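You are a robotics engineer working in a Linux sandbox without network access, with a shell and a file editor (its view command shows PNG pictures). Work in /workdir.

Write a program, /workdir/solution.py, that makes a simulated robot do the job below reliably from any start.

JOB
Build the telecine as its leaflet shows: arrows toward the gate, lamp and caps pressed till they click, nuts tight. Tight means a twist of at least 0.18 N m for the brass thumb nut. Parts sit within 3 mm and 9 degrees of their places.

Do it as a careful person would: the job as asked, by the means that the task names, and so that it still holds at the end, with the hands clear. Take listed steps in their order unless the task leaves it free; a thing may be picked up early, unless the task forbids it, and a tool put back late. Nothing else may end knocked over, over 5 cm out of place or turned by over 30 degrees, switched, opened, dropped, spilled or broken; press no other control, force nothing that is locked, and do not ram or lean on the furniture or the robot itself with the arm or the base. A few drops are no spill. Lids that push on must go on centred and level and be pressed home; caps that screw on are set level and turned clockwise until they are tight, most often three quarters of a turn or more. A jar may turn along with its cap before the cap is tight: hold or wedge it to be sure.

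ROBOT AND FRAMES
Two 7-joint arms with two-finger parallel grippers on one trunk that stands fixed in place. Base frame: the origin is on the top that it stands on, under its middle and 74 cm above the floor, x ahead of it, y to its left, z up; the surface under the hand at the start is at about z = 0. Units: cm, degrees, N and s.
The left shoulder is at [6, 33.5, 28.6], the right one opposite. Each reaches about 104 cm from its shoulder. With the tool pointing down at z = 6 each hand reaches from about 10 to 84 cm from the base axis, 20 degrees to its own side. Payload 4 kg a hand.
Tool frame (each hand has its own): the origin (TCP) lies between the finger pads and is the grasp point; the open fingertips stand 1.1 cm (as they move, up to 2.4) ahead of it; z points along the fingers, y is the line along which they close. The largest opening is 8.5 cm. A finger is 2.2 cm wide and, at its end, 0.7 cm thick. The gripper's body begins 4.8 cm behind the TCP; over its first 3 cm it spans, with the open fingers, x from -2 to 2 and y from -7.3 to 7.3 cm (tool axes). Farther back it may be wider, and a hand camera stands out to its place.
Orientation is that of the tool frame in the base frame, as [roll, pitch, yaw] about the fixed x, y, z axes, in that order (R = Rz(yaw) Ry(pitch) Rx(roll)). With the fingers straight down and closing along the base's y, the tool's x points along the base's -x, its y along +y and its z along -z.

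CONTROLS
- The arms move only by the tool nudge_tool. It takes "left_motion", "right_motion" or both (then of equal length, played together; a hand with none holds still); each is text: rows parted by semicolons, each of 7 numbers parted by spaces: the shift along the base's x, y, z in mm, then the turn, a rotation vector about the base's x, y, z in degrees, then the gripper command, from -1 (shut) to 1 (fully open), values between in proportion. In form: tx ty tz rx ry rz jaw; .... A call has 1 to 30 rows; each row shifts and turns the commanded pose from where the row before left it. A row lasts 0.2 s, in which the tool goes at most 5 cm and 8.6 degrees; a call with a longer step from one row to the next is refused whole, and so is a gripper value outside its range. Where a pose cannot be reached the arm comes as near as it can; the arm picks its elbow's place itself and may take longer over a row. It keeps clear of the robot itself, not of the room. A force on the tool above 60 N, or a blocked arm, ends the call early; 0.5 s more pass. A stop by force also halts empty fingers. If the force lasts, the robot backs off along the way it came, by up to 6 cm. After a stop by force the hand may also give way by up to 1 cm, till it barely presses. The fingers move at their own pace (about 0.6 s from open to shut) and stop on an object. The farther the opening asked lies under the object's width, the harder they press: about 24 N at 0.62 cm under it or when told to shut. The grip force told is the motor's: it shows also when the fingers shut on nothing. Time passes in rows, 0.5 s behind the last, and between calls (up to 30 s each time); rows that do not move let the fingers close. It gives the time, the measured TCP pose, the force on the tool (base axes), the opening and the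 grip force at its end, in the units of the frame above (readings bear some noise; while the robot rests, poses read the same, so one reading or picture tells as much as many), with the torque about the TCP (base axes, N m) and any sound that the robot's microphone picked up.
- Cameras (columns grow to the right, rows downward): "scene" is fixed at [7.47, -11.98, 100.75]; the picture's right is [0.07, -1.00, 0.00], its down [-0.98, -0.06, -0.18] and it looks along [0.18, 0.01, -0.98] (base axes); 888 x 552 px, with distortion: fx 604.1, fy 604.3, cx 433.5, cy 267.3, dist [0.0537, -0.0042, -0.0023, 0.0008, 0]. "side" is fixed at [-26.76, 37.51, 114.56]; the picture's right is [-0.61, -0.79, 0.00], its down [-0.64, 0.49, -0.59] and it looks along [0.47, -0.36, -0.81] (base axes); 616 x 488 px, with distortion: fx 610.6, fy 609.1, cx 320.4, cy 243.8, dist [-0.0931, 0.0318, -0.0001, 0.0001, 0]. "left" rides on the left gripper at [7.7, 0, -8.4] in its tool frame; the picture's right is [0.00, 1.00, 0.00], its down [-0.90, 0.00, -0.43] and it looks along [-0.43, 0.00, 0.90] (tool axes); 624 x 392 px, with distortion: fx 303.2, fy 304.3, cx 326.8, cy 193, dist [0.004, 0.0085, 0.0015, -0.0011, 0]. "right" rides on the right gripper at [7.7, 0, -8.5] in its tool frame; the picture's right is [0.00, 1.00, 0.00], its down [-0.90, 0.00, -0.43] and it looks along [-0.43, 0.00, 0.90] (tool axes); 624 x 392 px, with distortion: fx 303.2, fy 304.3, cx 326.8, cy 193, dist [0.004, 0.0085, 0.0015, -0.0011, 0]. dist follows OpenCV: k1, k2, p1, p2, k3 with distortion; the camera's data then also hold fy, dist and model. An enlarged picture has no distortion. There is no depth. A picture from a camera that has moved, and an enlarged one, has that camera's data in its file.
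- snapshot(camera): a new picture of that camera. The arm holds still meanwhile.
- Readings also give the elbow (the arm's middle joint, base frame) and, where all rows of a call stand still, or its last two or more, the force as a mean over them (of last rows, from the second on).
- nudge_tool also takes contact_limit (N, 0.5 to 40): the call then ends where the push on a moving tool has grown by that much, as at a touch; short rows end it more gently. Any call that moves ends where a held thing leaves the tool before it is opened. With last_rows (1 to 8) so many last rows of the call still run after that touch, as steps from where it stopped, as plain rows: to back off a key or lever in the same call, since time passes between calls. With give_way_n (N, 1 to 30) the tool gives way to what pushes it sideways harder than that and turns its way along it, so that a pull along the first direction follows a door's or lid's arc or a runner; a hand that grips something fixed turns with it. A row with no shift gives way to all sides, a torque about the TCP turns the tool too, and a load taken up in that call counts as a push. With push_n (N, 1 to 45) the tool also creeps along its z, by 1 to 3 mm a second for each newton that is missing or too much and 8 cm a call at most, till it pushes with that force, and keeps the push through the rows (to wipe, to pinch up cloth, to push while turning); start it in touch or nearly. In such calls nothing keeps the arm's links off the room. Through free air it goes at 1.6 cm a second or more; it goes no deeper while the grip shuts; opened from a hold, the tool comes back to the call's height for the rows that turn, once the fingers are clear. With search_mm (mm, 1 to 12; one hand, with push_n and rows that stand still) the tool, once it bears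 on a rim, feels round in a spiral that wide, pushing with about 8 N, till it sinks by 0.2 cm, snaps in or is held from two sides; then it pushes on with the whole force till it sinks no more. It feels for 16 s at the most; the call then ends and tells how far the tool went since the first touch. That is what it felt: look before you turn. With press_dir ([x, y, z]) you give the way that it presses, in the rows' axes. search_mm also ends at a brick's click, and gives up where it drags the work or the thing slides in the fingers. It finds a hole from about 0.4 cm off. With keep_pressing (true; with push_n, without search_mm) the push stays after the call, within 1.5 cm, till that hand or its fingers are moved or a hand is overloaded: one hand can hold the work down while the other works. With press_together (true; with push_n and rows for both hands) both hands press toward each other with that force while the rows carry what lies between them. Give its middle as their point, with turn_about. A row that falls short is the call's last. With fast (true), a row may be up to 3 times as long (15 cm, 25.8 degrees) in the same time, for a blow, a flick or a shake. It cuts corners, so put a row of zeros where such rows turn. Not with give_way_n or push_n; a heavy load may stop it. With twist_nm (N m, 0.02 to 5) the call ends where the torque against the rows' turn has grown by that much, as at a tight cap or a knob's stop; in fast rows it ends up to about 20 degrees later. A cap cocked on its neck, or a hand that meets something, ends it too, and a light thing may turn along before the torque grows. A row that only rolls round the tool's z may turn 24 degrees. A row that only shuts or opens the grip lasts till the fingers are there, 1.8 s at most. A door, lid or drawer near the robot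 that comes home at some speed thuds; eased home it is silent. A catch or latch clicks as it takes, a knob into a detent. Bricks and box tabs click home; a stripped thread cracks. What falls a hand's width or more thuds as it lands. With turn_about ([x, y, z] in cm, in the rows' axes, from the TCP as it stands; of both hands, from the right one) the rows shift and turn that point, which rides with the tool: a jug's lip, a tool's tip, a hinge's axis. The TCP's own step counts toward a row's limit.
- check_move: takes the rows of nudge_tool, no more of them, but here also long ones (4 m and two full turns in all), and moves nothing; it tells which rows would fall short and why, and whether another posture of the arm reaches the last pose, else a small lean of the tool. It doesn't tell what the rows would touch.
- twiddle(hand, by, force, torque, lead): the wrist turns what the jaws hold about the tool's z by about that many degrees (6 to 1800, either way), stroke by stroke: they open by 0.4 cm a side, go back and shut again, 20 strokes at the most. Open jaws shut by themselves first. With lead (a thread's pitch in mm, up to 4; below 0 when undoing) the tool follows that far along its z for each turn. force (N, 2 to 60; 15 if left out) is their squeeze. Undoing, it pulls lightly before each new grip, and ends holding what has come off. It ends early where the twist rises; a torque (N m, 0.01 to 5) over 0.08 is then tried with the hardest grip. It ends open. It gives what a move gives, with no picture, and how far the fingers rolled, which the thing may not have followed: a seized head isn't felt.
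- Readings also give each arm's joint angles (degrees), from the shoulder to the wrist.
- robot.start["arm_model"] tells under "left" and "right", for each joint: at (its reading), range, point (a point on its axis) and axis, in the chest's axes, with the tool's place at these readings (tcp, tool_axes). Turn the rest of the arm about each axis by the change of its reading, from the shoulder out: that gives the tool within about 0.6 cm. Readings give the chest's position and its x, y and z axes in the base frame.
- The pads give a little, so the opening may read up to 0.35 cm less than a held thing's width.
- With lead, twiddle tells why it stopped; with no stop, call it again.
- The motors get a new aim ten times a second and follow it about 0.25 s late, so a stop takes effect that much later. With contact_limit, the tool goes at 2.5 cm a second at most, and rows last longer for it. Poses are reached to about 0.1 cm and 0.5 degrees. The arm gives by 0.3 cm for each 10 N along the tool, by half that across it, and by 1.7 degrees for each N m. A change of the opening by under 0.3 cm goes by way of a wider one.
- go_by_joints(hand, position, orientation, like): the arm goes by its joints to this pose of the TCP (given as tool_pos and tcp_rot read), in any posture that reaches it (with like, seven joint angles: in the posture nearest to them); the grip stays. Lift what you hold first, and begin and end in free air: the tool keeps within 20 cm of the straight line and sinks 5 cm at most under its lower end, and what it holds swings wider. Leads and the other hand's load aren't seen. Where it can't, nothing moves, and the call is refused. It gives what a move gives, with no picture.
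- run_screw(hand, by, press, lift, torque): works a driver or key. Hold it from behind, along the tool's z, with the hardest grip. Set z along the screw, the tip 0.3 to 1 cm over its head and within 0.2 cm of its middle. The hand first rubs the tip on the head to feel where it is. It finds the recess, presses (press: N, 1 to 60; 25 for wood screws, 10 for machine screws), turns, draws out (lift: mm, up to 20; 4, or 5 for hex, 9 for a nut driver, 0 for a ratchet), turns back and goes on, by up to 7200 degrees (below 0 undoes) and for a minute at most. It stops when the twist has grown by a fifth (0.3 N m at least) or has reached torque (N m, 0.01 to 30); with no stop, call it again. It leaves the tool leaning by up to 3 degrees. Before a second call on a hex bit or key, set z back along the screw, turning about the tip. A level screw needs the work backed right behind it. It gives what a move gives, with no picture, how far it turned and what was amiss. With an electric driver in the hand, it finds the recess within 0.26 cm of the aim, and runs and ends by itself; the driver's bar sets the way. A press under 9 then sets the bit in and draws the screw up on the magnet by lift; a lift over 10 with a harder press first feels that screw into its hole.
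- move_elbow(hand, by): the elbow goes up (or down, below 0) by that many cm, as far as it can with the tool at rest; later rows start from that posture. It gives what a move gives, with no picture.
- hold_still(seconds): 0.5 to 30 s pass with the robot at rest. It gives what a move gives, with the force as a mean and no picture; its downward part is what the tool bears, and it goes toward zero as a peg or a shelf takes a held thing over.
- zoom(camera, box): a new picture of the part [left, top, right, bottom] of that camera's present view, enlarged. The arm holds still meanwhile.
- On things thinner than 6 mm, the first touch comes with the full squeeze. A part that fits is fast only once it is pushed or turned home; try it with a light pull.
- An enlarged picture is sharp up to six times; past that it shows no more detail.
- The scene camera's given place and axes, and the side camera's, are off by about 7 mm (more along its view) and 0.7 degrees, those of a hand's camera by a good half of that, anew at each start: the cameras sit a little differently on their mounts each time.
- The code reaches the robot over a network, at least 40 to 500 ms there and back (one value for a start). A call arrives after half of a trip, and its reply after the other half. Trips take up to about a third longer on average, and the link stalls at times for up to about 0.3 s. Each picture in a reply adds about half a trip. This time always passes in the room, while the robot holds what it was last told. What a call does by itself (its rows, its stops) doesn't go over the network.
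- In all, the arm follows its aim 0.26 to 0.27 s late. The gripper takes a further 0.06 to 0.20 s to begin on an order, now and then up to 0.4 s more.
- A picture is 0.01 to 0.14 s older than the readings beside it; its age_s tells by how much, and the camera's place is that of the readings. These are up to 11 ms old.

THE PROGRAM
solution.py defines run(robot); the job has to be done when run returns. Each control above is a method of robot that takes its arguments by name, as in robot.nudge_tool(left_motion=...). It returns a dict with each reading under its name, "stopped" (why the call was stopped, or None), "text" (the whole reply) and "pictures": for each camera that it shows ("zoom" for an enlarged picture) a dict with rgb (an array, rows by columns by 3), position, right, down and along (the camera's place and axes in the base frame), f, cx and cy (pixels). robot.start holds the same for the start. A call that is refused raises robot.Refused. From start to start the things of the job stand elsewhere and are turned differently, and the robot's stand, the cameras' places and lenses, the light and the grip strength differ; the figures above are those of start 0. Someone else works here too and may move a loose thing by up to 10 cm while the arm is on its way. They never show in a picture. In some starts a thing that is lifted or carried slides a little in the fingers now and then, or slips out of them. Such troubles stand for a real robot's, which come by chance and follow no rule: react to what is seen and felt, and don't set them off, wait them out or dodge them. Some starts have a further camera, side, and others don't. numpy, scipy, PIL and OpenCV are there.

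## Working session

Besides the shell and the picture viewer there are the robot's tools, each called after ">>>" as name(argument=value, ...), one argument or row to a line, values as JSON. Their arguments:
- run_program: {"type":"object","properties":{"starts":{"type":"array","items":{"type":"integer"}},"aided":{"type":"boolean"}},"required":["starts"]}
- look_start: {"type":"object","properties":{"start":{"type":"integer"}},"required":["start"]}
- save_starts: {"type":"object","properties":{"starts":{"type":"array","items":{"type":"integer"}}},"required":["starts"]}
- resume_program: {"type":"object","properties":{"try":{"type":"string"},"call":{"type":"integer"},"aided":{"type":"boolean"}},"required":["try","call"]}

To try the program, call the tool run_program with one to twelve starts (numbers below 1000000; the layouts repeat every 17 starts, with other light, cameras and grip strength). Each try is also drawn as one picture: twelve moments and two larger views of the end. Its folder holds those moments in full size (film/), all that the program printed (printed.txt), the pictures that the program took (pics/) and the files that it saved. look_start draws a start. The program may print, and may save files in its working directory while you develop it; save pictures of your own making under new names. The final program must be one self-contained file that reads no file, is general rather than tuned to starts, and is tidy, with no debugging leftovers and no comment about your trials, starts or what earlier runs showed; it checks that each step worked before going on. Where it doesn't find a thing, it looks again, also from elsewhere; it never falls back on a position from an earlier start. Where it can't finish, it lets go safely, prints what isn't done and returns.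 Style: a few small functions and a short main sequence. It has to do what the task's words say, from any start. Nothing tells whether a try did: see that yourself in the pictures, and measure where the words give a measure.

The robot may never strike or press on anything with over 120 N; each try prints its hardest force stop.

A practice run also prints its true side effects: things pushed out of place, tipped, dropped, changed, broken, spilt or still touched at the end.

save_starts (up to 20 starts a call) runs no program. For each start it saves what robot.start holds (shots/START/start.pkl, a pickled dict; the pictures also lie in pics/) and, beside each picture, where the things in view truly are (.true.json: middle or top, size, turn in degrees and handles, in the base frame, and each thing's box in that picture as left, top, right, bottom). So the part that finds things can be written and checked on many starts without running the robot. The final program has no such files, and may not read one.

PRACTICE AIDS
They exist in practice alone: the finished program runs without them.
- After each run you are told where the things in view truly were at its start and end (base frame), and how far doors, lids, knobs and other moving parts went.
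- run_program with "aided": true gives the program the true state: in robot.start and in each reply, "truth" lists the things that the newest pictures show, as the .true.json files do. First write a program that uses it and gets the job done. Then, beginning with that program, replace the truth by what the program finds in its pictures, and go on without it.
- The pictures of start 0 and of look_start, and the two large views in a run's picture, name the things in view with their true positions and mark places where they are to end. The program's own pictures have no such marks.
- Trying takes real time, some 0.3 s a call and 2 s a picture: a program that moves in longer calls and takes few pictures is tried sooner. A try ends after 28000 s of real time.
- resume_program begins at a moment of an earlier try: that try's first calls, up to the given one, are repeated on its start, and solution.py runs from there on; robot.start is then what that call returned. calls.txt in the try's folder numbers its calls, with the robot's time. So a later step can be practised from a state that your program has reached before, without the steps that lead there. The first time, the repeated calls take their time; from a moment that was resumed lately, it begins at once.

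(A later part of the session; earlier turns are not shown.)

```bash
cd /workdir && cat src/c_room.py src/d_hand.py
```

```text
# ---------------------------------------------------------------- what is on the table

CELL = 0.5
GRID = np.stack(np.meshgrid(np.arange(-40, 100, CELL), np.arange(-130, 130, CELL), [0]), -1)[:, :, 0]


class Table:
    """What the pictures have shown so far: the deck, the loose things and where the table is bare."""

    def __init__(self):
        self.deck = None
        self.seated = []        # the kinds and seats of the parts that are on the deck
        self.dropped = set()    # the kinds of which a part may have fallen over
        self.forget()

    def forget(self):
        self.things = []
        self.bare = np.zeros(GRID.shape[:2], bool)
        self.room = np.full(GRID.shape[:2], -50.0)      # distance from anything large or unseen

    def deck_mask(self, view):
        mask = np.zeros(view.rgb.shape[:2], np.uint8)
        if self.deck is not None:
            corners = [(*corner, z) for grown, z in ((0.6, 0), (0.6, DECK[Z]), (-2.5, 8))
                       for corner in rectangle(DECK[X] + grown, DECK[Y] + grown)]
            between = np.concatenate([np.linspace(a, b, 8) for a, b in product(corners, corners)])
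            cv2.fillConvexPoly(mask, cv2.convexHull(np.int32(view.pixels(moved(self.deck, between)).round())), 1)
        return mask > 0

    def take_in(self, view):
        """Adds what a picture shows and drops the things in whose place it shows bare table."""
        table, masks, value = view.colours
        deck = self.deck_mask(view)
        seen = [thing for colour, mask in masks.items() for thing in patches(view, colour, mask & ~deck, table | deck, value, 1.4)
                if thing.bare > 0.65]
        seen = [thing for thing in seen if thing.colour != 'plain' or not any(
            norm(thing.at - other.at) < other.length / 2 for other in seen if other.colour != 'plain')]
        wide_open = ndimage.binary_erosion(table, iterations=2)
        for thing in list(self.things):
            again = [new for new in seen if new.colour == thing.colour and norm(new.at[:2] - thing.at[:2]) < 2.2]
            if sampled(wide_open, view.pixels(thing.at[None])) or (again and not thing.kind):
                self.things.remove(thing)
            elif again:
                seen.remove(again[0])
        self.things += seen
        points = GRID.reshape(-1, 3)
        pixels = view.pixels(points)
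        shown = view.shows(pixels) & (view.scale(points) > 3)
        self.bare |= (shown & sampled(ndimage.binary_dilation(wide_open) | deck, pixels)).reshape(self.bare.shape)
        large = ndimage.distance_transform_edt(~self.bare, CELL) > 4
        self.room = ndimage.distance_transform_edt(~large, CELL) - ndimage.distance_transform_edt(large, CELL) - 4

    def room_at(self, points):
        return sampled(self.room, (points - GRID[0, 0])[..., :2] / CELL)

    def seat_pose(self, seat):
        return self.deck @ shift(*seat[:3]) @ turn(Z, seat[3])

    def seat_poses(self, kind, seat):
        """All the poses in which a part of that kind fits the seat."""
        return [self.seat_pose(seat) @ turn(Z, yaw) for yaw in range(0, 360, kind.symmetry)]

    def free_places(self, hands, without=None):
        """A few places with bare table around them, near the deck and handy for an arm."""
        points = GRID[::3, ::3].reshape(-1, 3)
        room = np.minimum(self.room_at(points) - 3, self.gaps(np.c_[points, 0 * points[:, Z]], self.solids(without)))
        reach = abs(cdist(points[:, :2], [hand.shoulder[:2] for hand in hands]) - 45)
        merit = (np.minimum(room, 8) - 0.1 * norm(points - self.deck[:3, 3], axis=1)
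                 - (reach.min(1) - 16).clip(0) - (reach.max(1) - 18).clip(0, 2))
        for _ in range(4):
            place = points[merit.argmax()]
            merit[(norm(points - place, axis=1) < 12) | (room < 4)] = -np.inf
            yield place

    def solids(self, without=None):
        """All that stands on the table but one thing or seat, as boxes with rounded corners."""
        def solid(pose, size, rounded):
            half = np.divide(size, 2)
            top = pose[Z, 3] + abs(pose[Z, :3]) @ half
            if abs(pose[Z, Z]) < 0.9:
                return [*pose[:2, 3], 1, 0, 0, 0, norm(np.sort(half)[1:]), top]
            return [*pose[:2, 3], *pose[:2, X], *half[:2] * (not rounded), half[X] * rounded, top]

        boxes = [solid(thing.pose, thing.kind.size, thing.kind.round) if thing.kind else
                 solid(thing.pose, (thing.length, thing.length, min(thing.length, 5)), True)
                 for thing in self.things if thing is not without]
        if self.deck is not None:
            boxes.append(solid(self.deck @ shift(z=DECK[Z] / 2), DECK, False))
            for kind in LEAFLET:
                for seat in kind.seats:
                    if (kind, seat) in self.seated and seat is not without:
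                        boxes.append(solid(self.seat_pose(seat), kind.size, kind.round))
                    elif kind.reversible:
                        top = kind.depth - kind.size[Z] / 2
                        boxes.append(solid(self.seat_pose(seat) @ shift(z=top), (0.8, 0.8, 0), True))
        return np.reshape(boxes, (-1, 8))

    def gaps(self, balls, solids):
        """How far each ball is from the solids."""
        x, y, cos, sin, half_x, half_y, radius, top = solids.T
        dx, dy = balls[:, :1] - x, balls[:, 1:2] - y
        beside = np.hypot((abs(dx * cos + dy * sin) - half_x).clip(0), (abs(dy * cos - dx * sin) - half_y).clip(0))
        return np.hypot((beside - radius).clip(0), (balls[:, 2:3] - top).clip(0)).min(1, initial=50) - balls[:, 3]

    def headroom(self, balls):
        """How far each ball is from large or unseen things, which are taken to rise steeply."""
        return np.maximum(self.room_at(balls[:, :3]) + (balls[:, Z] - 3).clip(0) / 4, balls[:, Z] - 38) - balls[:, 3]


# ---------------------------------------------------------------- the robot

UPPER_ARM, FOREARM, WRIST = 42.08, 31.43, 30.95
JOINT_LIMITS = np.array([170, 120, 170, 143.5, 170, 112, 168])
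TRUNK = np.r_[np.linspace((-0.5, 0, 10, 2.5), (-16, 0, 70, 2.5), 16), [(0, 0, 2, 6.3), (-13, 0, 80, 13)],
              [(x, y, 9.5, 1.8) for x in range(-8, 7, 2) for y in (-1.5, 1.5)]]     # as balls: x, y, z, radius


def tool(yaw, tilt=0):
    """Fingers down with the camera toward yaw, then tilted so that the camera comes over them."""
    return turn(Z, yaw) @ turn(X, 180) @ turn(Y, tilt)


def fingertip(opening):
    """How far the fingertips stand ahead of the TCP."""
    return np.sqrt(5.7 ** 2 - (opening / 2 - 0.6) ** 2) - 3.3


@cache
def gripper(opening):
    """Balls (x, y, z and radius in the tool frame) that fill the hand."""
    half, tip = opening / 2, fingertip(opening)
    side = [(x * (1.1 - r), half + r, tip - back, r) for x in (-1, 0, 1)
            for back, r in ((0.38, 0.38), (1.1, 0.42), (2, 0.6), (3, 0.68))]
    side += [(0, half + 1.55, tip - 4.7, 1.5), (0, half / 2 + 3.1, -4.6, 1.8), (0, 4.5, -7, 2), (0, 1.5, -7, 2.3),
             (5, 2.5, -16, 2.8)]
    middle = [(7.8, 0, -10, 2.1), (5, 0, -11.5, 1.6), (0, 0, -11.5, 4), *((0, 0, -z, 4.8) for z in (17, 22, 27))]
    return np.r_[side, np.multiply(side, (1, -1, 1, 1)), middle]


def apart(balls, others):
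    """How far each ball is from the others."""
    return (cdist(balls[:, :3], others[:, :3]) - others[:, 3]).min(1) - balls[:, 3]


class Camera:
    """A camera with the correction of its given pose."""

    def __init__(self, robot, name):
        self.robot, self.name, self.fix, self.calibrated = robot, name, np.eye(4), False

    def snapshot(self):
        return View(self.robot.snapshot(camera=self.name)['pictures'][self.name], self.fix)

    def zoom(self, whole, point, radius):
        """An enlarged picture of a place that the snapshot shows."""
        half = np.minimum(whole.scale(point) * radius * whole.size / whole.size[1], whole.size / 2)
        middle = np.clip(whole.pixels(point), half, whole.size - half)
        box = [round(value) for value in (*middle - half, *middle + half)]
        return View(self.robot.zoom(camera=self.name, box=box)['pictures']['zoom'], self.fix, whole.gain)


class Hand(Camera):
    """One arm with its gripper and camera."""

    def __init__(self, robot, name):
        super().__init__(robot, name)
        self.side = 1 if name == 'left' else -1
        self.shoulder = np.add(robot.start['chest position'], [*robot.start['arm_model'][name]['point'][0][:2], 0])
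        self.column = np.r_[[(*self.shoulder[:2], z, 4.8) for z in range(0, 24, 2)], [(*self.shoulder, 7)]]
        self.read(robot.start)
        self.aim = self.pose        # the pose last commanded
        self.opening = 8.5          # the opening last commanded
        self.part = None            # the thing in the fingers
        self.grip = None            # the tool's pose in the frame of that thing
        self.clicked = False
        self.usable = True
        self.refused = []           # poses above the work that turned out to be out of reach

    def read(self, reply):
        rotation = Rotation.from_euler('xyz', reply[self.name + '_tcp_rot'], degrees=True)
        self.pose = placed(reply[self.name + '_tool_pos'], rotation.as_matrix())
        self.joints = np.array(reply[self.name + '_joint angles'])
        self.width = reply[self.name + '_grip_width']
        for sound in re.findall('snap|click|pop', str(reply.get('heard'))):
            self.clicked = sound != 'pop'
        return reply

    def posture(self, pose):
        """The joint angles that give the pose with the elbow up, or None."""
        wrist = moved(pose, (0, 0, -WRIST)) - self.shoulder
        if not 24 < norm(wrist) < 72:
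            return None
        elbow = np.arccos((wrist @ wrist - UPPER_ARM ** 2 - FOREARM ** 2) / (2 * UPPER_ARM * FOREARM))
        lean = np.arccos(wrist[Z] / norm(wrist)) - np.arcsin(FOREARM * np.sin(elbow) / norm(wrist))
        swing, lean, elbow = np.degrees([np.arctan2(wrist[Y], wrist[X]), lean, elbow])
        rest = turn(Y, -lean - elbow) @ turn(Z, -swing) @ pose
        sign = 1 if rest[X, Z] > -0.5 * abs(rest[Y, Z]) else -1
        roll, spin = np.degrees(np.arctan2(*sign * np.array([(rest[Y, Z], -rest[Z, Y]), (rest[X, Z], rest[Z, X])])))
        bend = sign * np.degrees(np.arccos(min(rest[Z, Z], 1)))
        joints = np.array([-self.side * swing, lean, 0, elbow, self.side * roll, bend, self.side * spin])
        return joints if np.all(abs(joints) < JOINT_LIMITS) else None

    def frames(self, joints):
        """The poses of the elbow and of the tool at these joint angles."""
        q = joints * [-self.side, 1, self.side, 1, self.side, 1, self.side]
        elbow = shift(*self.shoulder) @ turn(Z, q[0]) @ turn(Y, q[1]) @ shift(z=UPPER_ARM)
        wrist = elbow @ turn(Z, q[2]) @ turn(Y, q[3]) @ shift(z=FOREARM)
        return elbow, wrist @ turn(Z, q[4]) @ turn(Y, q[5]) @ turn(Z, q[6] + 180) @ shift(z=WRIST)

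    def body(self, joints, opening):
        """Balls that fill the hand and the arm at these joint angles."""
        elbow, pose = self.frames(joints)
        hand = gripper(round(opening, 1))
        arm = np.r_[np.linspace(moved(pose, (0, 0, -WRIST)), elbow[:3, 3], 6), np.linspace(elbow[:3, 3], self.shoulder, 8)[1:5]]
        return np.r_[np.c_[moved(pose, hand[:, :3]), hand[:, 3]], np.c_[arm, np.full(len(arm), 5.5)]]

    def motion(self, changes):
        jaw = min(self.opening / 4.25 - 1, 1)
        rows = (' '.join(f'{value:.4f}' for value in (*10 * row[:3], *row[3:], jaw)) for row in changes)
        return {self.name + '_motion': '; '.join(rows)}

    def can_reach(self, pose):
        reply = self.robot.check_move(**self.motion([change_between(self.aim, pose) / 6] * 6))
        return 'fall short' not in reply['text']

    def rows(self, changes, **options):
        reply = self.read(self.robot.nudge_tool(**self.motion(changes), **options))
        if reply['stopped'] or 'push_n' in options:
            self.aim = self.pose
        return reply['stopped']

    def move(self, pose, step=2.5, **options):
        """Goes straight to the pose; tells why it was stopped on the way, if it was."""
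        change, self.aim = change_between(self.aim, pose), pose
        count = min(30, int(max(norm(change[:3]) / step, norm(change[3:]) / 8)) + 1)
        return self.rows([change / count] * count, **options)

    def settle(self, pose):
        """Comes down on a pose again and again till it is met closely."""
        for _ in range(6):
            self.move(pose)
            if norm(self.pose[:2, 3] - pose[:2, 3]) < 0.05:
                return
            self.move(shift(z=0.15) @ pose)

    def swing(self, pose):
        """Goes to the pose by the joints."""
        joints = self.posture(pose)
        angles = Rotation.from_matrix(pose[:3, :3]).as_euler('xyz', degrees=True)
        reply = self.read(self.robot.go_by_joints(hand=self.name, position=pose[:3, 3].tolist(),
                                                  orientation=angles.tolist(), like=joints.tolist()))
        self.aim = self.pose if reply['stopped'] else pose
        if not near(self.pose, pose, 1, 3):
            raise Setback(f'the {self.name} arm did not arrive')

    def open(self, opening):
        self.opening = opening
        self.rows([np.zeros(6)])

    def push(self, newtons, cm, **options):
        """Creeps down with that force for as long as that distance takes."""
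        self.rows([np.zeros(6)] * min(30, 4 + int(6 * cm)), push_n=newtons, press_dir=[0, 0, -1], **options)

    def wiggle(self, newtons):
        """Turns the held part to and fro about its axis while pushing it down."""
        self.rows([np.eye(6)[5] * step for step in [1.5] * 7 + [-1.5] * 14 + [1.5] * 7], push_n=newtons,
                  press_dir=[0, 0, -1], turn_about=(self.held_pose() - self.pose)[:3, 3].tolist())

    def twiddle(self, degrees, torque):
        """Screws down what is between the fingers; tells whether the twist has reached that torque."""
        reply = self.read(self.robot.twiddle(hand=self.name, by=degrees, lead=1, torque=torque))
        self.aim, self.opening = self.pose, self.width
        return 'torque asked' in reply['text']

    def held_pose(self):
        return self.pose @ inv(self.grip)
```

```bash
cd /workdir && cat src/e_plan.py
```

```text
# ---------------------------------------------------------------- planning

HOVER = 15.0        # height of the TCP between places
PLAY = 1.1          # how much wider than a part the fingers open
YAWS = range(0, 360, 15)
TILTS = (0, 10, -10, 20, -20, 30, -30, 40, -40, 50, -50, 60)


def above(pose):
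    """Where the tool waits over a pose; a tilted one also draws back."""
    rise = max(HOVER - pose[Z, 3], 0)
    return shift(*-0.6 * rise * pose[:2, Z], rise) @ pose


def tilt_cost(pose):
    return 50 * (1 + pose[Z, Z]) + 20 * abs(pose[Z, X])


def lookout(hand, bearing):
    """A pose high over the table, at a bearing from the shoulder that counts outward."""
    return shift(*hand.shoulder[:2], 45) @ turn(Z, hand.side * bearing) @ shift(x=32) @ tool(90 * hand.side)


def parked(hand):
    return lookout(hand, 25)


def grips(part, tilt):
    """Tool poses in the part's frame that grip it at that tilt, each with the way it is to be set down.

    A part that is not upright is set down with the tool tilted the other way, which turns it by a quarter.
    """
    kind, up = part.kind, part.pose[Z, :3]
    for angle in kind.grips:
        closing = (part.pose @ turn(Z, angle))[:3, X]
        grip = inv(part.pose) @ shift(*part.at) @ tool(np.degrees(np.arctan2(closing[Y], closing[X])) + 90, tilt)
        rest = TOP if up[Z] > 0.9 else tool(0, tilt - 90) @ inv(grip)
        if abs(closing[Z]) < 0.1 and (rest[Z, Z] > min(up[Z] + 0.5, 0.9) or kind.reversible):
            tip = 0.7 * grip[:3, Z]
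            for way_up in (up, rest[Z, :3]):
                lowest = (kind.tip if way_up[Z] > 0.9 else 0.25) - kind.extent(way_up) / 2
                tip += way_up * (lowest + 1.1 * abs(grip[:3, X] @ way_up) - tip @ way_up)
            yield placed(tip, grip) @ shift(z=-fingertip(kind.extent(grip[:3, Y]))), rest


class Planner:
    """Judges poses of one hand among the things on the table, while the other arm is at those joint angles."""

    def __init__(self, table, hand, other, joints, without=None):
        self.table, self.hand, self.solids, self.costs = table, hand, table.solids(without), {}
        self.robot = np.r_[TRUNK, other.column, other.body(joints, 8.5)]

    def gaps(self, joints, opening):
        """The distances of the arm from small things, from the robot itself and from large things."""
        balls = self.hand.body(joints, opening)
        fore = balls[:-5]
        return (np.minimum(self.table.gaps(fore, self.solids), fore[:, Z] - 1.3 * fore[:, 3] + 0.5),
                np.r_[apart(balls, self.robot), apart(fore, self.hand.column)], self.table.headroom(fore))

    def cost(self, pose, opening):
        """How awkward it is to come down to the pose from above; infinite where that can't be done."""
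        key = (opening, *(pose.round(2) + 0).flat)
        if key not in self.costs:
            postures = list(map(self.hand.posture, np.linspace(pose, above(pose), 4 if pose[Z, 3] < HOVER else 1)))
            if (any(joints is None for joints in postures) or np.ptp(postures, axis=0).max() > 70
                    or any(near(above(pose), bad, 2, 20) for bad in self.hand.refused)):
                self.costs[key] = np.inf
            else:
                outside = -self.table.room_at(moved(pose, [(0, 0, -WRIST)]))[0]
                stretch = norm(pose[:2, 3] - self.hand.shoulder[:2]) - 48
                self.costs[key] = (max(self.strain(joints, opening) for joints in postures)
                                   + np.clip(outside / 2, 0, 6) + max(stretch / 4, 0))
        return self.costs[key]

    def strain(self, joints, opening):
        small, robot, large = self.gaps(joints, opening)
        if small.min() < 0.1 or robot.min() < 0.4 or large.min() < -1:
            return np.inf
        return (0.4 * np.exp(-small / 0.6).sum() + 8 / robot.min() + 8 / (large.min() + 1.4)
                + 2 * np.sum((joints / JOINT_LIMITS) ** 8) + abs(joints - self.hand.joints)[-1] / 150)

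    def best(self, poses, opening):
        """The cost of the least awkward pose, with its index."""
        return min((self.cost(pose, opening), index) for index, pose in enumerate(poses))

    def routes(self, goal):
        """Lists of poses by which the arm can swing to the goal without touching anything."""
        hand = self.hand

        def least_gaps(joints):
            return [gaps.min() for gaps in self.gaps(joints, max(hand.width, 3))]

        ends = hand.joints, hand.posture(goal)
        needed = np.min([(2.5, 3, 2.5), *map(least_gaps, ends)], 0) - 0.5
        halfway = placed((hand.pose + goal)[:3, 3] / 2, hand.frames(np.mean(ends, 0))[1])
        rise, sink = (placed((*pose[:2, 3], max(30, pose[Z, 3])), pose) for pose in (hand.pose, goal))
        high = [lookout(hand, bearing) for bearing in (0, -30, 30)]
        for stops in [[], *([shift(z=z) @ halfway] for z in (0, 8, 16)), [rise], [sink], [rise, sink],
                      *([pose] for pose in high), *([rise, pose, sink] for pose in high)]:
            postures = [ends[0], *map(hand.posture, stops), ends[1]]
            if all(joints is not None for joints in postures) and all(
                    np.all(least_gaps(joints) >= needed)
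                    for a, b in zip(postures, postures[1:]) for joints in np.linspace(a, b, 20)):
                yield [*stops, goal]


class Cell:
    """The robot at its table. One hand works at a time while the other is parked."""

    def __init__(self, robot):
        self.robot, self.table, self.scene = robot, Table(), Camera(robot, 'scene')
        self.hands = [Hand(robot, 'left'), Hand(robot, 'right')]
        self.working = None

    def other(self, hand):
        return self.hands[hand is self.hands[0]]

    def planner(self, hand, without=None):
        other = self.other(hand)
        return Planner(self.table, hand, other, other.posture(parked(other)), without)

    def change_cost(self, hand):
        return 2 * (hand is not self.working) + 2 * (not hand.calibrated) if hand.usable else np.inf

    def swing(self, hand, goal):
        other = self.other(hand)
        for route in islice(Planner(self.table, hand, other, other.joints).routes(goal), 4):
            try:
                for pose in route:
                    hand.swing(pose)
                return
            except self.robot.Refused:
                continue
        hand.refused.append(goal)
        raise Setback(f'the {hand.name} arm found no way')

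    def park(self, hand):
        if not near(hand.pose, parked(hand), 1, 3):
            self.swing(hand, parked(hand))

    def travel(self, hand, goal):
        self.park(self.other(hand))
        self.working = hand
        self.swing(hand, goal)

    def reach(self, hands, poses_at, opening, without=None):
        """The best hand and the best of the poses that poses_at(yaw, tilt) gives."""
        best = (np.inf, None, None)
        for tilt, hand in product(TILTS, hands):
            extra = tilt_cost(tool(0, tilt)) + self.change_cost(hand)
            if extra < best[0]:
                poses = [poses_at(yaw, tilt) for yaw in YAWS]
                cost, index = self.planner(hand, without).best(poses, opening)
                best = min(best, (cost + extra, hand, poses[index]), key=itemgetter(0))
        if best[1] is None:
            raise Setback('no hand reaches the place')
        return best[1:]

    def carry(self, part, hands, goals_for, care, held=None):
        """The cheapest way to take a part to one of goals_for(rest): cost, hand, grip and goal."""
        best = (np.inf, None, None, None)
        planners = {hand: self.planner(hand, part) for hand in hands}
        for tilt, hand in product(TILTS if part.pose[Z, Z] > 0.9 else (40, 50, 60), hands):
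            extra = care * tilt_cost(tool(0, tilt)) + self.change_cost(hand)
            for grip, rest in grips(part, tilt) if extra < best[0] else ():
                opening = part.kind.extent(grip[:3, Y]) + PLAY
                crosswise = 0 if part.kind.round else 3 * abs(grip[Y, Y])
                cost = extra + crosswise + planners[hand].cost(part.pose @ grip, opening)
                if cost < best[0]:
                    goals = goals_for(rest)
                    more, index = planners[hand].best([goal @ grip for goal in goals], opening)
                    best = min(best, (cost + more, hand, grip, goals[index]), key=itemgetter(0))
        return best

    def plan(self, part, seat):
        """Hand and grip for a part, and the pose to set it down in first where it can't go straight to its seat."""
        def to_seat(thing):
            return self.carry(thing, self.hands, lambda _: self.table.seat_poses(part.kind, seat), 1)

        best = (*to_seat(part)[:3], None) if part.pose[Z, Z] > 0.9 else (np.inf,)
        for place in self.table.free_places(self.hands, part) if best[0] > 22 else ():
            first = self.carry(part, self.hands, lambda rest: [part.kind.resting(place, turn(Z, yaw) @ rest)
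                                                               for yaw in YAWS], 0.15)
            if first[0] < np.inf:
                standing = replace(part, pose=first[3] if first[3][Z, Z] > 0.9 else part.kind.resting(place, TOP))
                best = min(best, (0.5 * first[0] + to_seat(standing)[0], *first[1:]), key=itemgetter(0))
        if best[0] == np.inf:
            raise Setback(f'no hand can take the {part.kind.name}')
        return best[1:]
```

```bash
cd /workdir && cat src/f_work.py src/z_debug.py
```

```text
# ---------------------------------------------------------------- looking

SURE = 0.5      # the share of an outline that has to be found


def look_around(cell):
    """Snapshots of the table from the scene camera and from ever new places of the hands, with their cameras."""
    yield cell.scene, cell.scene.snapshot()
    for bearing, hand in product((25, -15, 55, -50, 85), cell.hands[::-1]):
        try:
            cell.travel(hand, lookout(hand, bearing))
        except Setback:
            continue
        for camera in (hand, cell.scene):
            yield camera, camera.snapshot()


def find_deck(cell):
    for camera, view in look_around(cell):
        for guess in spot_decks(view):
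            deck, _, share = fit_deck([camera.zoom(view, guess[:3, 3], 17)], guess, camera_freedom=(0, 0, 1, 0, 0, 0))
            if share > 0.35:
                cell.table.deck = deck
                cell.table.take_in(view)
                return
    raise Setback('the base of the telecine is not to be seen')


def calibrate(cell, hand):
    """Finds how the hand's camera truly sits, and where the deck truly is, from views of the deck."""
    table, views = cell.table, []
    toward = np.degrees(np.arctan2(*(table.deck[:2, 3] - hand.shoulder[:2])[::-1]))
    planner = cell.planner(hand)
    for along, yaw in ((-7, -90), (7, -45), (-7, 0), (7, 45), (0, 90)):
        poses = [shift(*moved(table.deck, (along, 0, 20))) @ tool(toward + yaw + more, tilt)
                 for tilt in (0, 30, -30) for more in (0, 20, -20)]
        for pose in islice((pose for pose in poses if planner.cost(pose, 8.5) < np.inf), 1):
            cell.travel(hand, pose)
            views.append(hand.snapshot())
    shares = [fit_deck([view], table.deck, reach) for view in views[:2] for reach in (1.5, 3)]
    shares += [fit_deck([view], guess) for view in views for guess in spot_decks(view)[:1]]
    if len(views) < 3:
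        hand.usable = False
        raise Setback(f'the {hand.name} hand cannot look at the deck')
    deck, fix, share = fit_deck(views, max(shares, key=itemgetter(2))[0], 1.6, camera_freedom=(0.5,) * 6)
    if share < 0.35:
        raise Setback('the deck is not where it was')
    table.deck, hand.fix, hand.calibrated = deck, hand.fix @ fix, True


def calibrate_scene(cell):
    """Corrects the scene camera by the deck, and maps the table anew with it."""
    scene, table = cell.scene, cell.table
    view = scene.zoom(scene.snapshot(), table.deck[:3, 3], 18)
    for guess in spot_decks(view)[:1]:
        if near(guess, table.deck, 5, 5):
            rough = inv(view.pose) @ table.deck @ inv(guess) @ view.pose
            view.pose = view.pose @ rough
            scene.fix = rough @ fit_deck([view], table.deck, freedom=FIXED, camera_freedom=(0.7,) * 6)[1]
    table.forget()
    table.take_in(scene.snapshot())


def follow_deck(cell, view):
    """Measures the deck anew in a hand's picture."""
    deck, _, share = fit_deck([view], cell.table.deck, 0.6)
    if share < 0.15:
        raise Setback('the deck is not where it was')
    cell.table.deck = deck


def hover(cell, hand, pose):
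    """Brings a hand over a pose and makes sure that it can come down to it."""
    if not hand.calibrated:
        calibrate(cell, hand)
    cell.travel(hand, above(pose))
    if not hand.can_reach(pose):
        hand.refused.append(above(pose))
        raise Setback(f'the {hand.name} hand does not reach down there')


def identify(view, thing, dropped):
    """Fits the parts of the thing's colour to a close picture, first standing, then fallen; tells if one fits."""
    kinds = [kind for kind in LEAFLET if kind.colour == thing.colour]
    fits = []
    for standing in (True, False):
        for kind in kinds:
            for rest in [TOP] if standing else kind.fallen() * (kind in dropped):
                yaws = np.arange(0, kind.symmetry if standing else 360, 7.5)
                share, pose = fit_part(view, kind, [kind.resting(thing.at, turn(Z, yaw) @ rest) for yaw in yaws], 1.5)
                fits.append((share + 0.05 * standing, pose, kind))
        share, pose, kind = max(fits, key=itemgetter(0))
        if share > (0.8 if standing else SURE):
            thing.pose, thing.kind = pose, kind
            return True
    return False


def find_part(cell, kind, seat):
    """A loose part of that kind, measured from close by."""
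    table, views, tried = cell.table, look_around(cell), []

    def doubt(thing):
        looks = 3 * abs(thing.width - 0.2 - min(kind.size[:2])) + 3 * abs(np.log(thing.shade / kind.shade))
        return looks * (thing.kind is None) + norm(thing.at - table.seat_pose(seat)[:3, 3]) / 30

    for _, view in views:
        table.take_in(view)
        while likely := [thing for thing in table.things if thing.colour == kind.colour and thing.kind in (None, kind)
                         and doubt(thing) < 7 and all(norm(thing.at - place) > 2.5 for place in tried)]:
            place = min(likely, key=doubt).at
            tried.append(place)
            thing = inspect(cell, kind.colour, place)
            if thing and thing.kind is kind:
                return thing
    raise Setback(f'no {kind.name} is to be seen')


def inspect(cell, colour, place):
    """Takes a close look at a place; gives the part of that colour that lies there, if any."""
    try:
        hand, pose = cell.reach(cell.hands, lambda yaw, tilt: above(shift(*place) @ tool(yaw, tilt)), 5)
    except Setback:
        return None
    hover(cell, hand, pose)
    hand.open(5)
    view = hand.snapshot()
    cell.table.take_in(view)
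    there = [thing for thing in cell.table.things if thing.colour == colour and norm(thing.at - place) < 3]
    for thing in sorted(there, key=lambda thing: norm(thing.at - place))[:1]:
        if identify(hand.zoom(view, thing.at, 3.8), thing, cell.table.dropped):
            return thing
    return None


def measure(hand, kind, pose, **freedoms):
    """The true pose of a part that should be at that pose under the hand, or None if it isn't there."""
    view = hand.zoom(hand.snapshot(), pose[:3, 3], 3.4)
    turns = (0, 6, -6, 12, -12, 20, -20) if freedoms else (0,)
    poses = [nudged(pose, np.r_[0, 0, 0, angle * hand.pose[:3, Y]]) for angle in turns]
    share, found = fit_part(view, kind, poses, 1, **freedoms)
    return found if share > SURE - 0.1 else None


def check_grip(hand):
    """Measures how the part now sits in the fingers."""
    if hand.width < 0.8:
        raise Setback(f'the {hand.part.kind.name} has slipped out')
    found = measure(hand, hand.part.kind, hand.held_pose(), freedom=HELD, axes=hand.pose[:3, :3])
    if found is None:
        raise Setback(f'the {hand.part.kind.name} has shifted in the fingers')
    if not near(found, hand.held_pose(), 0.2, 6):
        hand.grip = inv(found) @ hand.pose


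# ---------------------------------------------------------------- handling

def pick_up(cell, hand, part, grip):
    kind, width = part.kind, part.kind.extent(grip[:3, Y])
    hover(cell, hand, part.pose @ grip)
    hand.open(width + PLAY)
    found = measure(hand, kind, part.pose)
    if found is None or not near(found, part.pose, 0.6, 10):
        part.kind = None
        raise Setback(f'the {kind.name} is not where it was')
    if hand.move(found @ grip, contact_limit=6):
        raise Setback(f'the fingers met something on their way to the {kind.name}')
    hand.open(0)
    if abs(hand.width - width) > 0.45:
        hand.open(width + PLAY)
        raise Setback(f'the fingers missed the {kind.name}')
    held = inv(hand.pose) @ found
    held[Y, 3] = 0
    hand.part, hand.grip = part, inv(held)
    cell.table.things.remove(part)
    hand.move(above(hand.aim))


def let_go(hand):
    hand.open(hand.width + 0.8)
    hand.part = None
    hand.move(shift(z=2.5) @ hand.pose)
    hand.move(above(hand.aim))


def bring(cell, hand, goals):
    """Carries the held part over the handiest of those poses; gives its index."""
    cost, index = cell.planner(hand).best([goal @ hand.grip for goal in goals], round(hand.width + 0.8, 1))
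    if cost == np.inf:
        raise Setback(f'the {hand.name} hand cannot set the {hand.part.kind.name} down as it holds it')
    hover(cell, hand, goals[index] @ hand.grip)
    return index


def put_down(cell, hand, goals):
    part, goal = hand.part, goals[bring(cell, hand, goals)]
    hand.move(shift(z=0.6) @ goal @ hand.grip, contact_limit=4)
    hand.push(3, 1.2)
    let_go(hand)
    cell.table.things.append(replace(part, pose=goal))


def insert(cell, hand, seat):
    """Sets the held part on its post or in its socket and lets go of it."""
    table, kind = cell.table, hand.part.kind
    proud = {'screw': 0.8, 'click': 0.4}.get(kind.fastening, 0.2)

    def to_go():
        return hand.held_pose()[Z, 3] - seat[Z]

    for _ in range(2):
        index = bring(cell, hand, table.seat_poses(kind, seat))
        follow_deck(cell, hand.snapshot())
        entry = shift(z=kind.depth) @ table.seat_poses(kind, seat)[index]
        for height in (1.2, 0.5):
            check_grip(hand)
            if hand.move(shift(z=height) @ entry @ hand.grip, contact_limit=5):
                raise Setback(f'the {kind.name} met something on its way to its seat')
        hand.settle(shift(z=0.2) @ entry @ hand.grip)
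        hand.clicked = False
        hand.push(7, to_go())
        if to_go() > proud:
            hand.push(8, 0, search_mm=3)
            hand.push(7, to_go())
        if to_go() > proud:
            hand.wiggle(7)
        if to_go() < proud:
            let_go(hand)
            return
        hand.move(shift(z=kind.depth + 1 - to_go()) @ hand.pose)
        hand.move(above(hand.aim))
    raise Setback(f'the {kind.name} does not go home')


def deliver(cell, kind, seat):
    """Fetches a part to its seat, setting it down on the way where it has to be turned or gripped anew."""
    for _ in range(5):
        part = find_part(cell, kind, seat)
        hand, grip, stopover = cell.plan(part, seat)
        pick_up(cell, hand, part, grip)
        if stopover is None:
            return insert(cell, hand, seat)
        put_down(cell, hand, [stopover])
    raise Setback(f'found no good grip on the {kind.name}')


def press_home(cell, kind, seat):
    """Presses on a seated part with the shut fingertips till it has clicked."""
    clicked = cell.working.clicked
    top = cell.table.seat_pose(seat)[:3, 3] + (0, 0, kind.size[Z] / 2 + 0.8)
    hand, pose = cell.reach(cell.hands, lambda yaw, tilt: shift(*top) @ tool(yaw, tilt)
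                            @ shift(np.sign(tilt), 0, -fingertip(0)), 0)
    hover(cell, hand, pose)
    hand.open(0)
    hand.clicked = clicked
    hand.move(pose, contact_limit=5)
    for newtons in (15, 35):
        hand.push(newtons, 1)
        if hand.clicked:
            break
    hand.move(above(hand.pose))
    hand.open(5)
    if not hand.clicked:
        raise Setback(f'the {kind.name} has not clicked')


def tighten(cell, kind, seat):
    """Turns a nut down its thread till the twist is well over what is asked."""
    for height, torque in ((0.5, 0.25), (0.25, 0.25), (0.1, 0.25), (0.05, 0.25), (0.05, 0.21)):
        tip = cell.table.seat_pose(seat)[:3, 3] + (0, 0, height + kind.tip - kind.size[Z] / 2)
        hand, pose = cell.reach(cell.hands, lambda yaw, _: shift(*tip) @ tool(yaw) @ shift(z=-fingertip(kind.size[X])),
                                kind.size[X] + PLAY, seat)
        hover(cell, hand, pose)
        hand.open(kind.size[X] + PLAY)
        if hand.move(shift(z=0.3) @ pose, contact_limit=5):
            raise Setback(f'the fingers met something on their way to the {kind.name}')
        hand.settle(pose)
        tight = hand.twiddle(1440, torque)
        hand.move(above(hand.pose))
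        if tight:
            return
    raise Setback(f'the {kind.name} does not get tight')


def is_seated(cell, kind, seat):
    """Whether the hand over the seat sees the part in it."""
    pose = cell.table.seat_pose(seat)
    found = measure(cell.working, kind, pose)
    return found is not None and near(found, pose, 0.16, 8)


def recover(cell):
    """After a setback: puts down what is still held, lifts the hand and looks for the deck anew."""
    hand = cell.working
    if hand.part and hand.width < 0.8:
        cell.table.dropped.add(hand.part.kind)
        hand.part = None
    hand.move(shift(z=min(3, max(HOVER - hand.pose[Z, 3], 0))) @ hand.pose)
    hand.move(above(hand.aim))
    if hand.part:
        part = hand.part
        put_down(cell, hand, [part.kind.resting(place, turn(Z, yaw) @ part.pose)
                              for place in cell.table.free_places(cell.hands) for yaw in YAWS])


def install(cell, kind, seat):
    """Gets one part seated and fastened, and tries again after a setback."""
    seated = cell.table.seated
    for _ in range(8):
        try:
            if (kind, seat) not in seated:
                deliver(cell, kind, seat)
                seated.append((kind, seat))
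            if kind.fastening:
                {'screw': tighten, 'click': press_home}[kind.fastening](cell, kind, seat)
            if is_seated(cell, kind, seat):
                return
            print('NOT SEATED?')
            return
        except Setback as setback:
            print(f'Trying again: {setback}.')
            recover(cell)
    raise Setback(f'the {kind.name} could not be fitted')


def get_ready(cell):
    """Finds the deck, calibrates on it and maps the table."""
    for name, picture in cell.robot.start['pictures'].items():
        cell.table.take_in(View(picture, np.eye(4)))
    for hand in sorted(cell.hands, key=lambda hand: -hand.side * hand.pose[Y, 3]):
        cell.park(hand)
    find_deck(cell)
    hand = min(cell.hands, key=lambda hand: abs(norm(cell.table.deck[:2, 3] - hand.shoulder[:2]) - 40))
    calibrate(cell, hand)
    cell.park(hand)
    calibrate_scene(cell)


def run(robot):
    cell = Cell(robot)
    to_do = [(kind, seat) for kind in LEAFLET for seat in kind.seats]
    try:
        get_ready(cell)
        while to_do:
            install(cell, *to_do[0])
            to_do.pop(0)
        cell.park(cell.working)
        print('The telecine is built.')
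    except Setback as setback:
        print(f'Stopped: {setback}. Not done: {", ".join(kind.name for kind, _ in to_do)}.')


# ======== development tail
import time as _time, pickle as _pickle, os as _os, traceback as _tb, sys as _sys
np.set_printoptions(suppress=True, precision=2, linewidth=200)
_S = dict(t=0, n=0, k=0)
def _yaw(T): return round(float(np.degrees(np.arctan2(T[1, 0], T[0, 0]))), 1)
def _p(T): return None if T is None else f'{T[:3, 3]} y{_yaw(T)} t{np.degrees(np.arcsin(np.clip(T[2, 0], -1, 1))):.1f}'
_print = print
def _log(*a):
    with open('log.txt', 'a') as f: _print(f"[{_S['n']} {_S['t']:.0f}]", *a, file=f)
def print(*a): _print(f"[{_S['n']}]", *a); _log('PRINT', *a)
class _Robot:
    def __init__(s, r): s.r = r; s.start = r.start; s.Refused = r.Refused
    def __getattr__(s, name):
        def call(**k):
            _S['n'] += 1
            try: r = getattr(s.r, name)(**k)
            except s.Refused as e:
                _log('  REFUSED', name, {a: np.round(b, 1) if isinstance(b, list) else b for a, b in k.items()}, e); raise
            _S['t'] = r.get('t') or _S['t']
            if name in ('snapshot', 'zoom'): _S['truth'] = r.get('truth')
            h = k.get('hand') or next((x for x in ('left', 'right') if x + '_motion' in k), None)
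            if name == 'check_move':
                if 'every row' not in r['text']: _log('  CHECK', r['text'])
            elif h:
                extra = [l for l in r['text'].split('\n') if not l.startswith(('left_', 'right_', 'chest', 't:', 'left joints', 'right joints'))]
                fr = [f.name for f in _tb.extract_stack()[:-1] if f.name not in ('rows', 'w', 'call')][-2:]
                _log('   .', h[0], '/'.join(fr), r[h + '_tool_pos'], r[h + '_tcp_rot'], 'F', r[h + '_ft_force'], 'w', r[h + '_grip_width'], r[h + '_grasp_force'],
                     'q' + str(np.round(r[h + '_joint angles'])) if name == 'go_by_joints' or r['stopped'] else '', *extra)
            return r
        return call
def _wrap(name, show, owner=None):
    f = getattr(owner, name) if owner else globals()[name]
    def w(*a, **k):
        r = f(*a, **k); show(r, *a, **k); return r
    setattr(owner, name, w) if owner else globals().__setitem__(name, w)
def _fit(r, view, kind, poses, reach, **k):
    who = [f.name for f in _tb.extract_stack() if f.name not in ('w', '_fit', 'measure')][-1]
    with open('fits.pkl', 'ab') as f: _pickle.dump(dict(n=_S['n'], who=who, kind=kind.name, poses=np.array(poses), reach=reach, k=k, share=r[0], pose=r[1], cam=view.pose, truth=_S.get('truth')), f)
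    c = change_between(poses[0], r[1]); A = k.get('axes', np.eye(3))
    _log('  fit', who, kind.name, f'{r[0]:.2f}', _p(r[1]), 'up', round(r[1][2, 2]), *(['d', np.r_[c[:3] @ A, c[3:] @ A]] if who != 'identify' else []))
_wrap('fit_part', _fit)
_wrap('fit_deck', lambda r, v, *a, **k: _log('  deck', len(v), _p(r[0]), f'{r[2]:.2f}', change_between(np.eye(4), r[1]) if 'camera_freedom' in k else ''))
_wrap('plan', lambda r, c, part, seat: _log(' PLAN', part.kind.name, r[0].name, _p(part.pose @ r[1]), '->', _p(r[2])), Cell)
_wrap('install', lambda r, c, kind, seat: _log('DONE', kind.name, seat))
_wrap('take_in', lambda r, t, v: _log('    things', *[f"{x.colour[:3]}{'!' if x.kind else ''}({x.at[0]:.0f},{x.at[1]:.0f},{x.width:.1f})" for x in t.things]), Table)
_run = run
def run(robot):
    t0 = _time.time()
    try: _run(_Robot(robot))
    except Exception: print('CRASH', _tb.format_exc())
    print('END t', _S['t'], 'wall', round(_time.time() - t0), 'cpu', round(_time.process_time()))
```

```bash
cd /workdir && ls dev runs && cat dev/ed.py dev/t_id.py dev/drops.py dev/t_deck.py dev/fits.py dev/lg.sh
```

```text
dev:
colours.py
common.py
drops.py
ed.py
fitpath.py
fitpath2.py
fits.py
fix0.npy
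grid.py
kin.py
lg.sh
meas.py
mont.py
t_deck.py
t_id.py
t_kin.py
t_part.py
t_plan.py
t_slide.py
t_things.py
t_why.py
v0.py
x_drop.py

runs:
002_start0
003_start6
004_start0
005_start0
006_start0
007_start0
008_start0
009_start0
010_start10
010_start27
010_start44
012_start0
012_start11
012_start13
013_start1
013_start10
013_start12
013_start14
013_start15
013_start2
013_start3
013_start4
013_start5
013_start7
013_start8
013_start9
014_start17
014_start18
014_start19
014_start24
014_start28
014_start30
014_start31
014_start32
014_start33
def sub(f,a,b,n=1):
    f='/workdir/src/'+next(x for x in __import__('os').listdir('/workdir/src') if x.startswith(f)); s=open(f).read(); assert s.count(a)==n,(f,a,s.count(a)); open(f,'w').write(s.replace(a,b))
def cut(f,a,b,new):
    f='/workdir/src/'+next(x for x in __import__('os').listdir('/workdir/src') if x.startswith(f)); s=open(f).read(); i=s.index(a); j=s.index(b,i+1) if b else len(s); open(f,'w').write(s[:i]+new+s[j:])
from drops import *
from multiprocessing import Pool
def cases():
    rng=np.random.default_rng(0)
    for i,d in enumerate(drops()):
        for j,c in enumerate(d['close']): yield f'{i}.{j}',('d',c),d['kind'],d['truth'],np.array(d['truth']['centre'])+rng.normal(0,.4,3)
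    for dd in sorted(glob.glob('/workdir/runs/013_*')):
        r=os.path.basename(dd); seen=set()
        for f in fits(r):
            if f['who']=='identify' and f['n'] not in seen:
                seen.add(f['n']); at=f['poses'][0][:3,3]
                t=min((t for t in f['truth'] if 'centre' in t),key=lambda t:norm(t['centre']-at),default=dict(name='none',centre=at,tilt=0))
                yield f"{r[9:]}/{f['n']}",(r,f),t['name'],t,at
def getv(src):
    if src[0]!='d': return view_of(*src)
    v=unpack(src[1][1]); v.gain=unpack(src[1][0]).gain; return v
def one(c):
    name,src,kn,t,at=c; v=getv(src); k0=KIND.get(kn,K('white')); t0=time.time()
    fl=4.2*(t['centre'][2]>4); F=[]
    for k in LEAFLET:
        if k.colour==k0.colour:
            for r in [TOP]+k.fallen():
                F.append(fit_part(v,k,[k.resting(at,turn(Z,y)@r,fl) for y in np.arange(0,k.symmetry if abs(r[2,2])>.9 else 360,10)],1.5))
    if best_of(F).share<.8:
        b=best_of(F); L=best_of(fit_part(v,k0,[nudged(f.pose,np.r_[0,0,.4,20*np.cos(a),20*np.sin(a),0]) for a in np.arange(8)*np.pi/4],1,LEANING) for f in F if f.kind is k0)
        if L.merit>b.merit+4: F.append(L)
    def right(f):
        tl=np.degrees(np.arccos(np.clip(f.pose[2,2],-1,1))); 
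        dy=(yaw_of(f.pose)-t.get('yaw',0)-{'red':90,'blue':180}.get(f.kind.colour,0)+f.kind.symmetry/2)%f.kind.symmetry-f.kind.symmetry/2
        return (t['tilt']>5 or abs(dy)<8) and f.kind.name==kn and norm(f.pose[:3,3]-t['centre'])<.6 and (abs(tl-t['tilt'])<25 or f.kind.reversible and abs(180-tl-t['tilt'])<25)
    R=[f for f in F if right(f)]; W=[f for f in F if not right(f)]
    r=best_of(R) if R else None; w=best_of(W)
    if r is None or r.merit-w.merit<2.5 or r.share<.68:
        cv2.imwrite(f'/tmp/id_{name.replace("/","_")}.png',sq(draw(v,w.kind.edges,w.pose,v.raw.copy()) if r is None or w.merit>r.merit else draw(v,r.kind.edges,r.pose,v.raw.copy(),(0,255,0)),300))
    return name,kn,t.get('tilt'),(r.merit,r.share) if r else (-9,0),(w.merit,w.share,w.kind.name[:5],round(w.pose[2,2])),time.time()-t0
if __name__=='__main__':
    res=Pool(2).map(one,list(cases()))
    for n,k,tl,r,w,dt in res:
        if r[0]-w[0]<2.5 or r[1]<.68: print(n,k[:9],tl,'right %.1f %.2f'%r,'wrong %.1f %.2f %s %d'%w)
    for k in LEAFLET:
        A=np.array([(*r,*w[:2],dt) for n,kn,tl,r,w,dt in res if kn==k.name]); print(k.name[:9],len(A),np.median(A,0))
from fits import *
def unpack(p):
    d=dict(p['pic']); d['rgb']=cv2.imdecode(p['png'],1); v=View(d,np.eye(4)); v.pose=p['cam']; v.raw=np.ascontiguousarray(d['rgb'][:,:,::-1]); return v
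def drops():
    out=[]
    for fn in sorted(glob.glob('/workdir/runs/*/drops.pkl')):
        with open(fn,'rb') as f:
            while True:
                try: out.append(dict(pickle.load(f),run=fn.split('/')[-2]))
                except EOFError: break
    return out
exec(open('/workdir/dev/common.py').read())
for n in sorted(int(x) for x in os.listdir('shots')):
    v=View(load(f'shots/{n}/pics/000_scene.png'),np.eye(4)); b=[t for t in truth(n) if t['name']=='telecine base'][0]
    D=shift(*b['centre'][:2])@turn(Z,b['yaw']); t0=time.time(); S=spot_decks(v); d,_,s=fit_deck([v],S[0],camera_freedom=(0,0,1,0,0,0)); c=change_between(S[0],d)
    print(n,near(D,S[0],3,3),'%.2f %.1f %.1f'%(s,norm(c[:2]),c[5]),end=' | ')
from common import *
def fits(run):
    out=[]
    with open(f'/workdir/runs/{run}/fits.pkl','rb') as f:
        while True:
            try: out.append(pickle.load(f))
            except EOFError: break
    return out
def pic_of(run,n):
    calls=[int(l.split()[0]) for l in open(f'/workdir/runs/{run}/calls.txt') if l.strip().endswith('zoom')]
    pics=sorted(glob.glob(f'/workdir/runs/{run}/pics/*_zoom.png'),key=lambda x:int(os.path.basename(x).split('_')[0]))
    i=calls.index(n)
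    return pics[i] if i<len(pics) else None
def view_of(run,f):
    if 'jpg' in f:
        d=dict(f['pic']); d['rgb']=cv2.imdecode(f['jpg'],1)
    else:
        p=pic_of(run,f['n'])
        if p is None: return None
        d=load(p)
    al=sorted(glob.glob(f'/workdir/runs/{run}/pics/*.png'),key=lambda x:int(os.path.basename(x).split('_')[0])); w=[x for x in al[:al.index(p)] if 'zoom' not in x][-1]
    v=View(d,np.eye(4),View(load(w),np.eye(4)).gain); v.pose=f['cam']; v.raw=np.ascontiguousarray(d['rgb'][:,:,::-1]); return v
def sq(i,s=360):
    return cv2.resize(i[:, i.shape[1]//2-i.shape[0]//2:i.shape[1]//2+i.shape[0]//2],(s,s),interpolation=cv2.INTER_AREA)
#!/bin/sh
# lg.sh run from to
awk -v a=$2 -v b=$3 '{n=substr($1,2)+0; if(n>=a&&n<=b)print}' /workdir/runs/$1/log.txt | grep -v "${4:-things\|settle}" | sed 's/  */ /g; s/\[-\?1[78][0-9]\.[0-9], /[/' | cut -c1-${5:-230}
```

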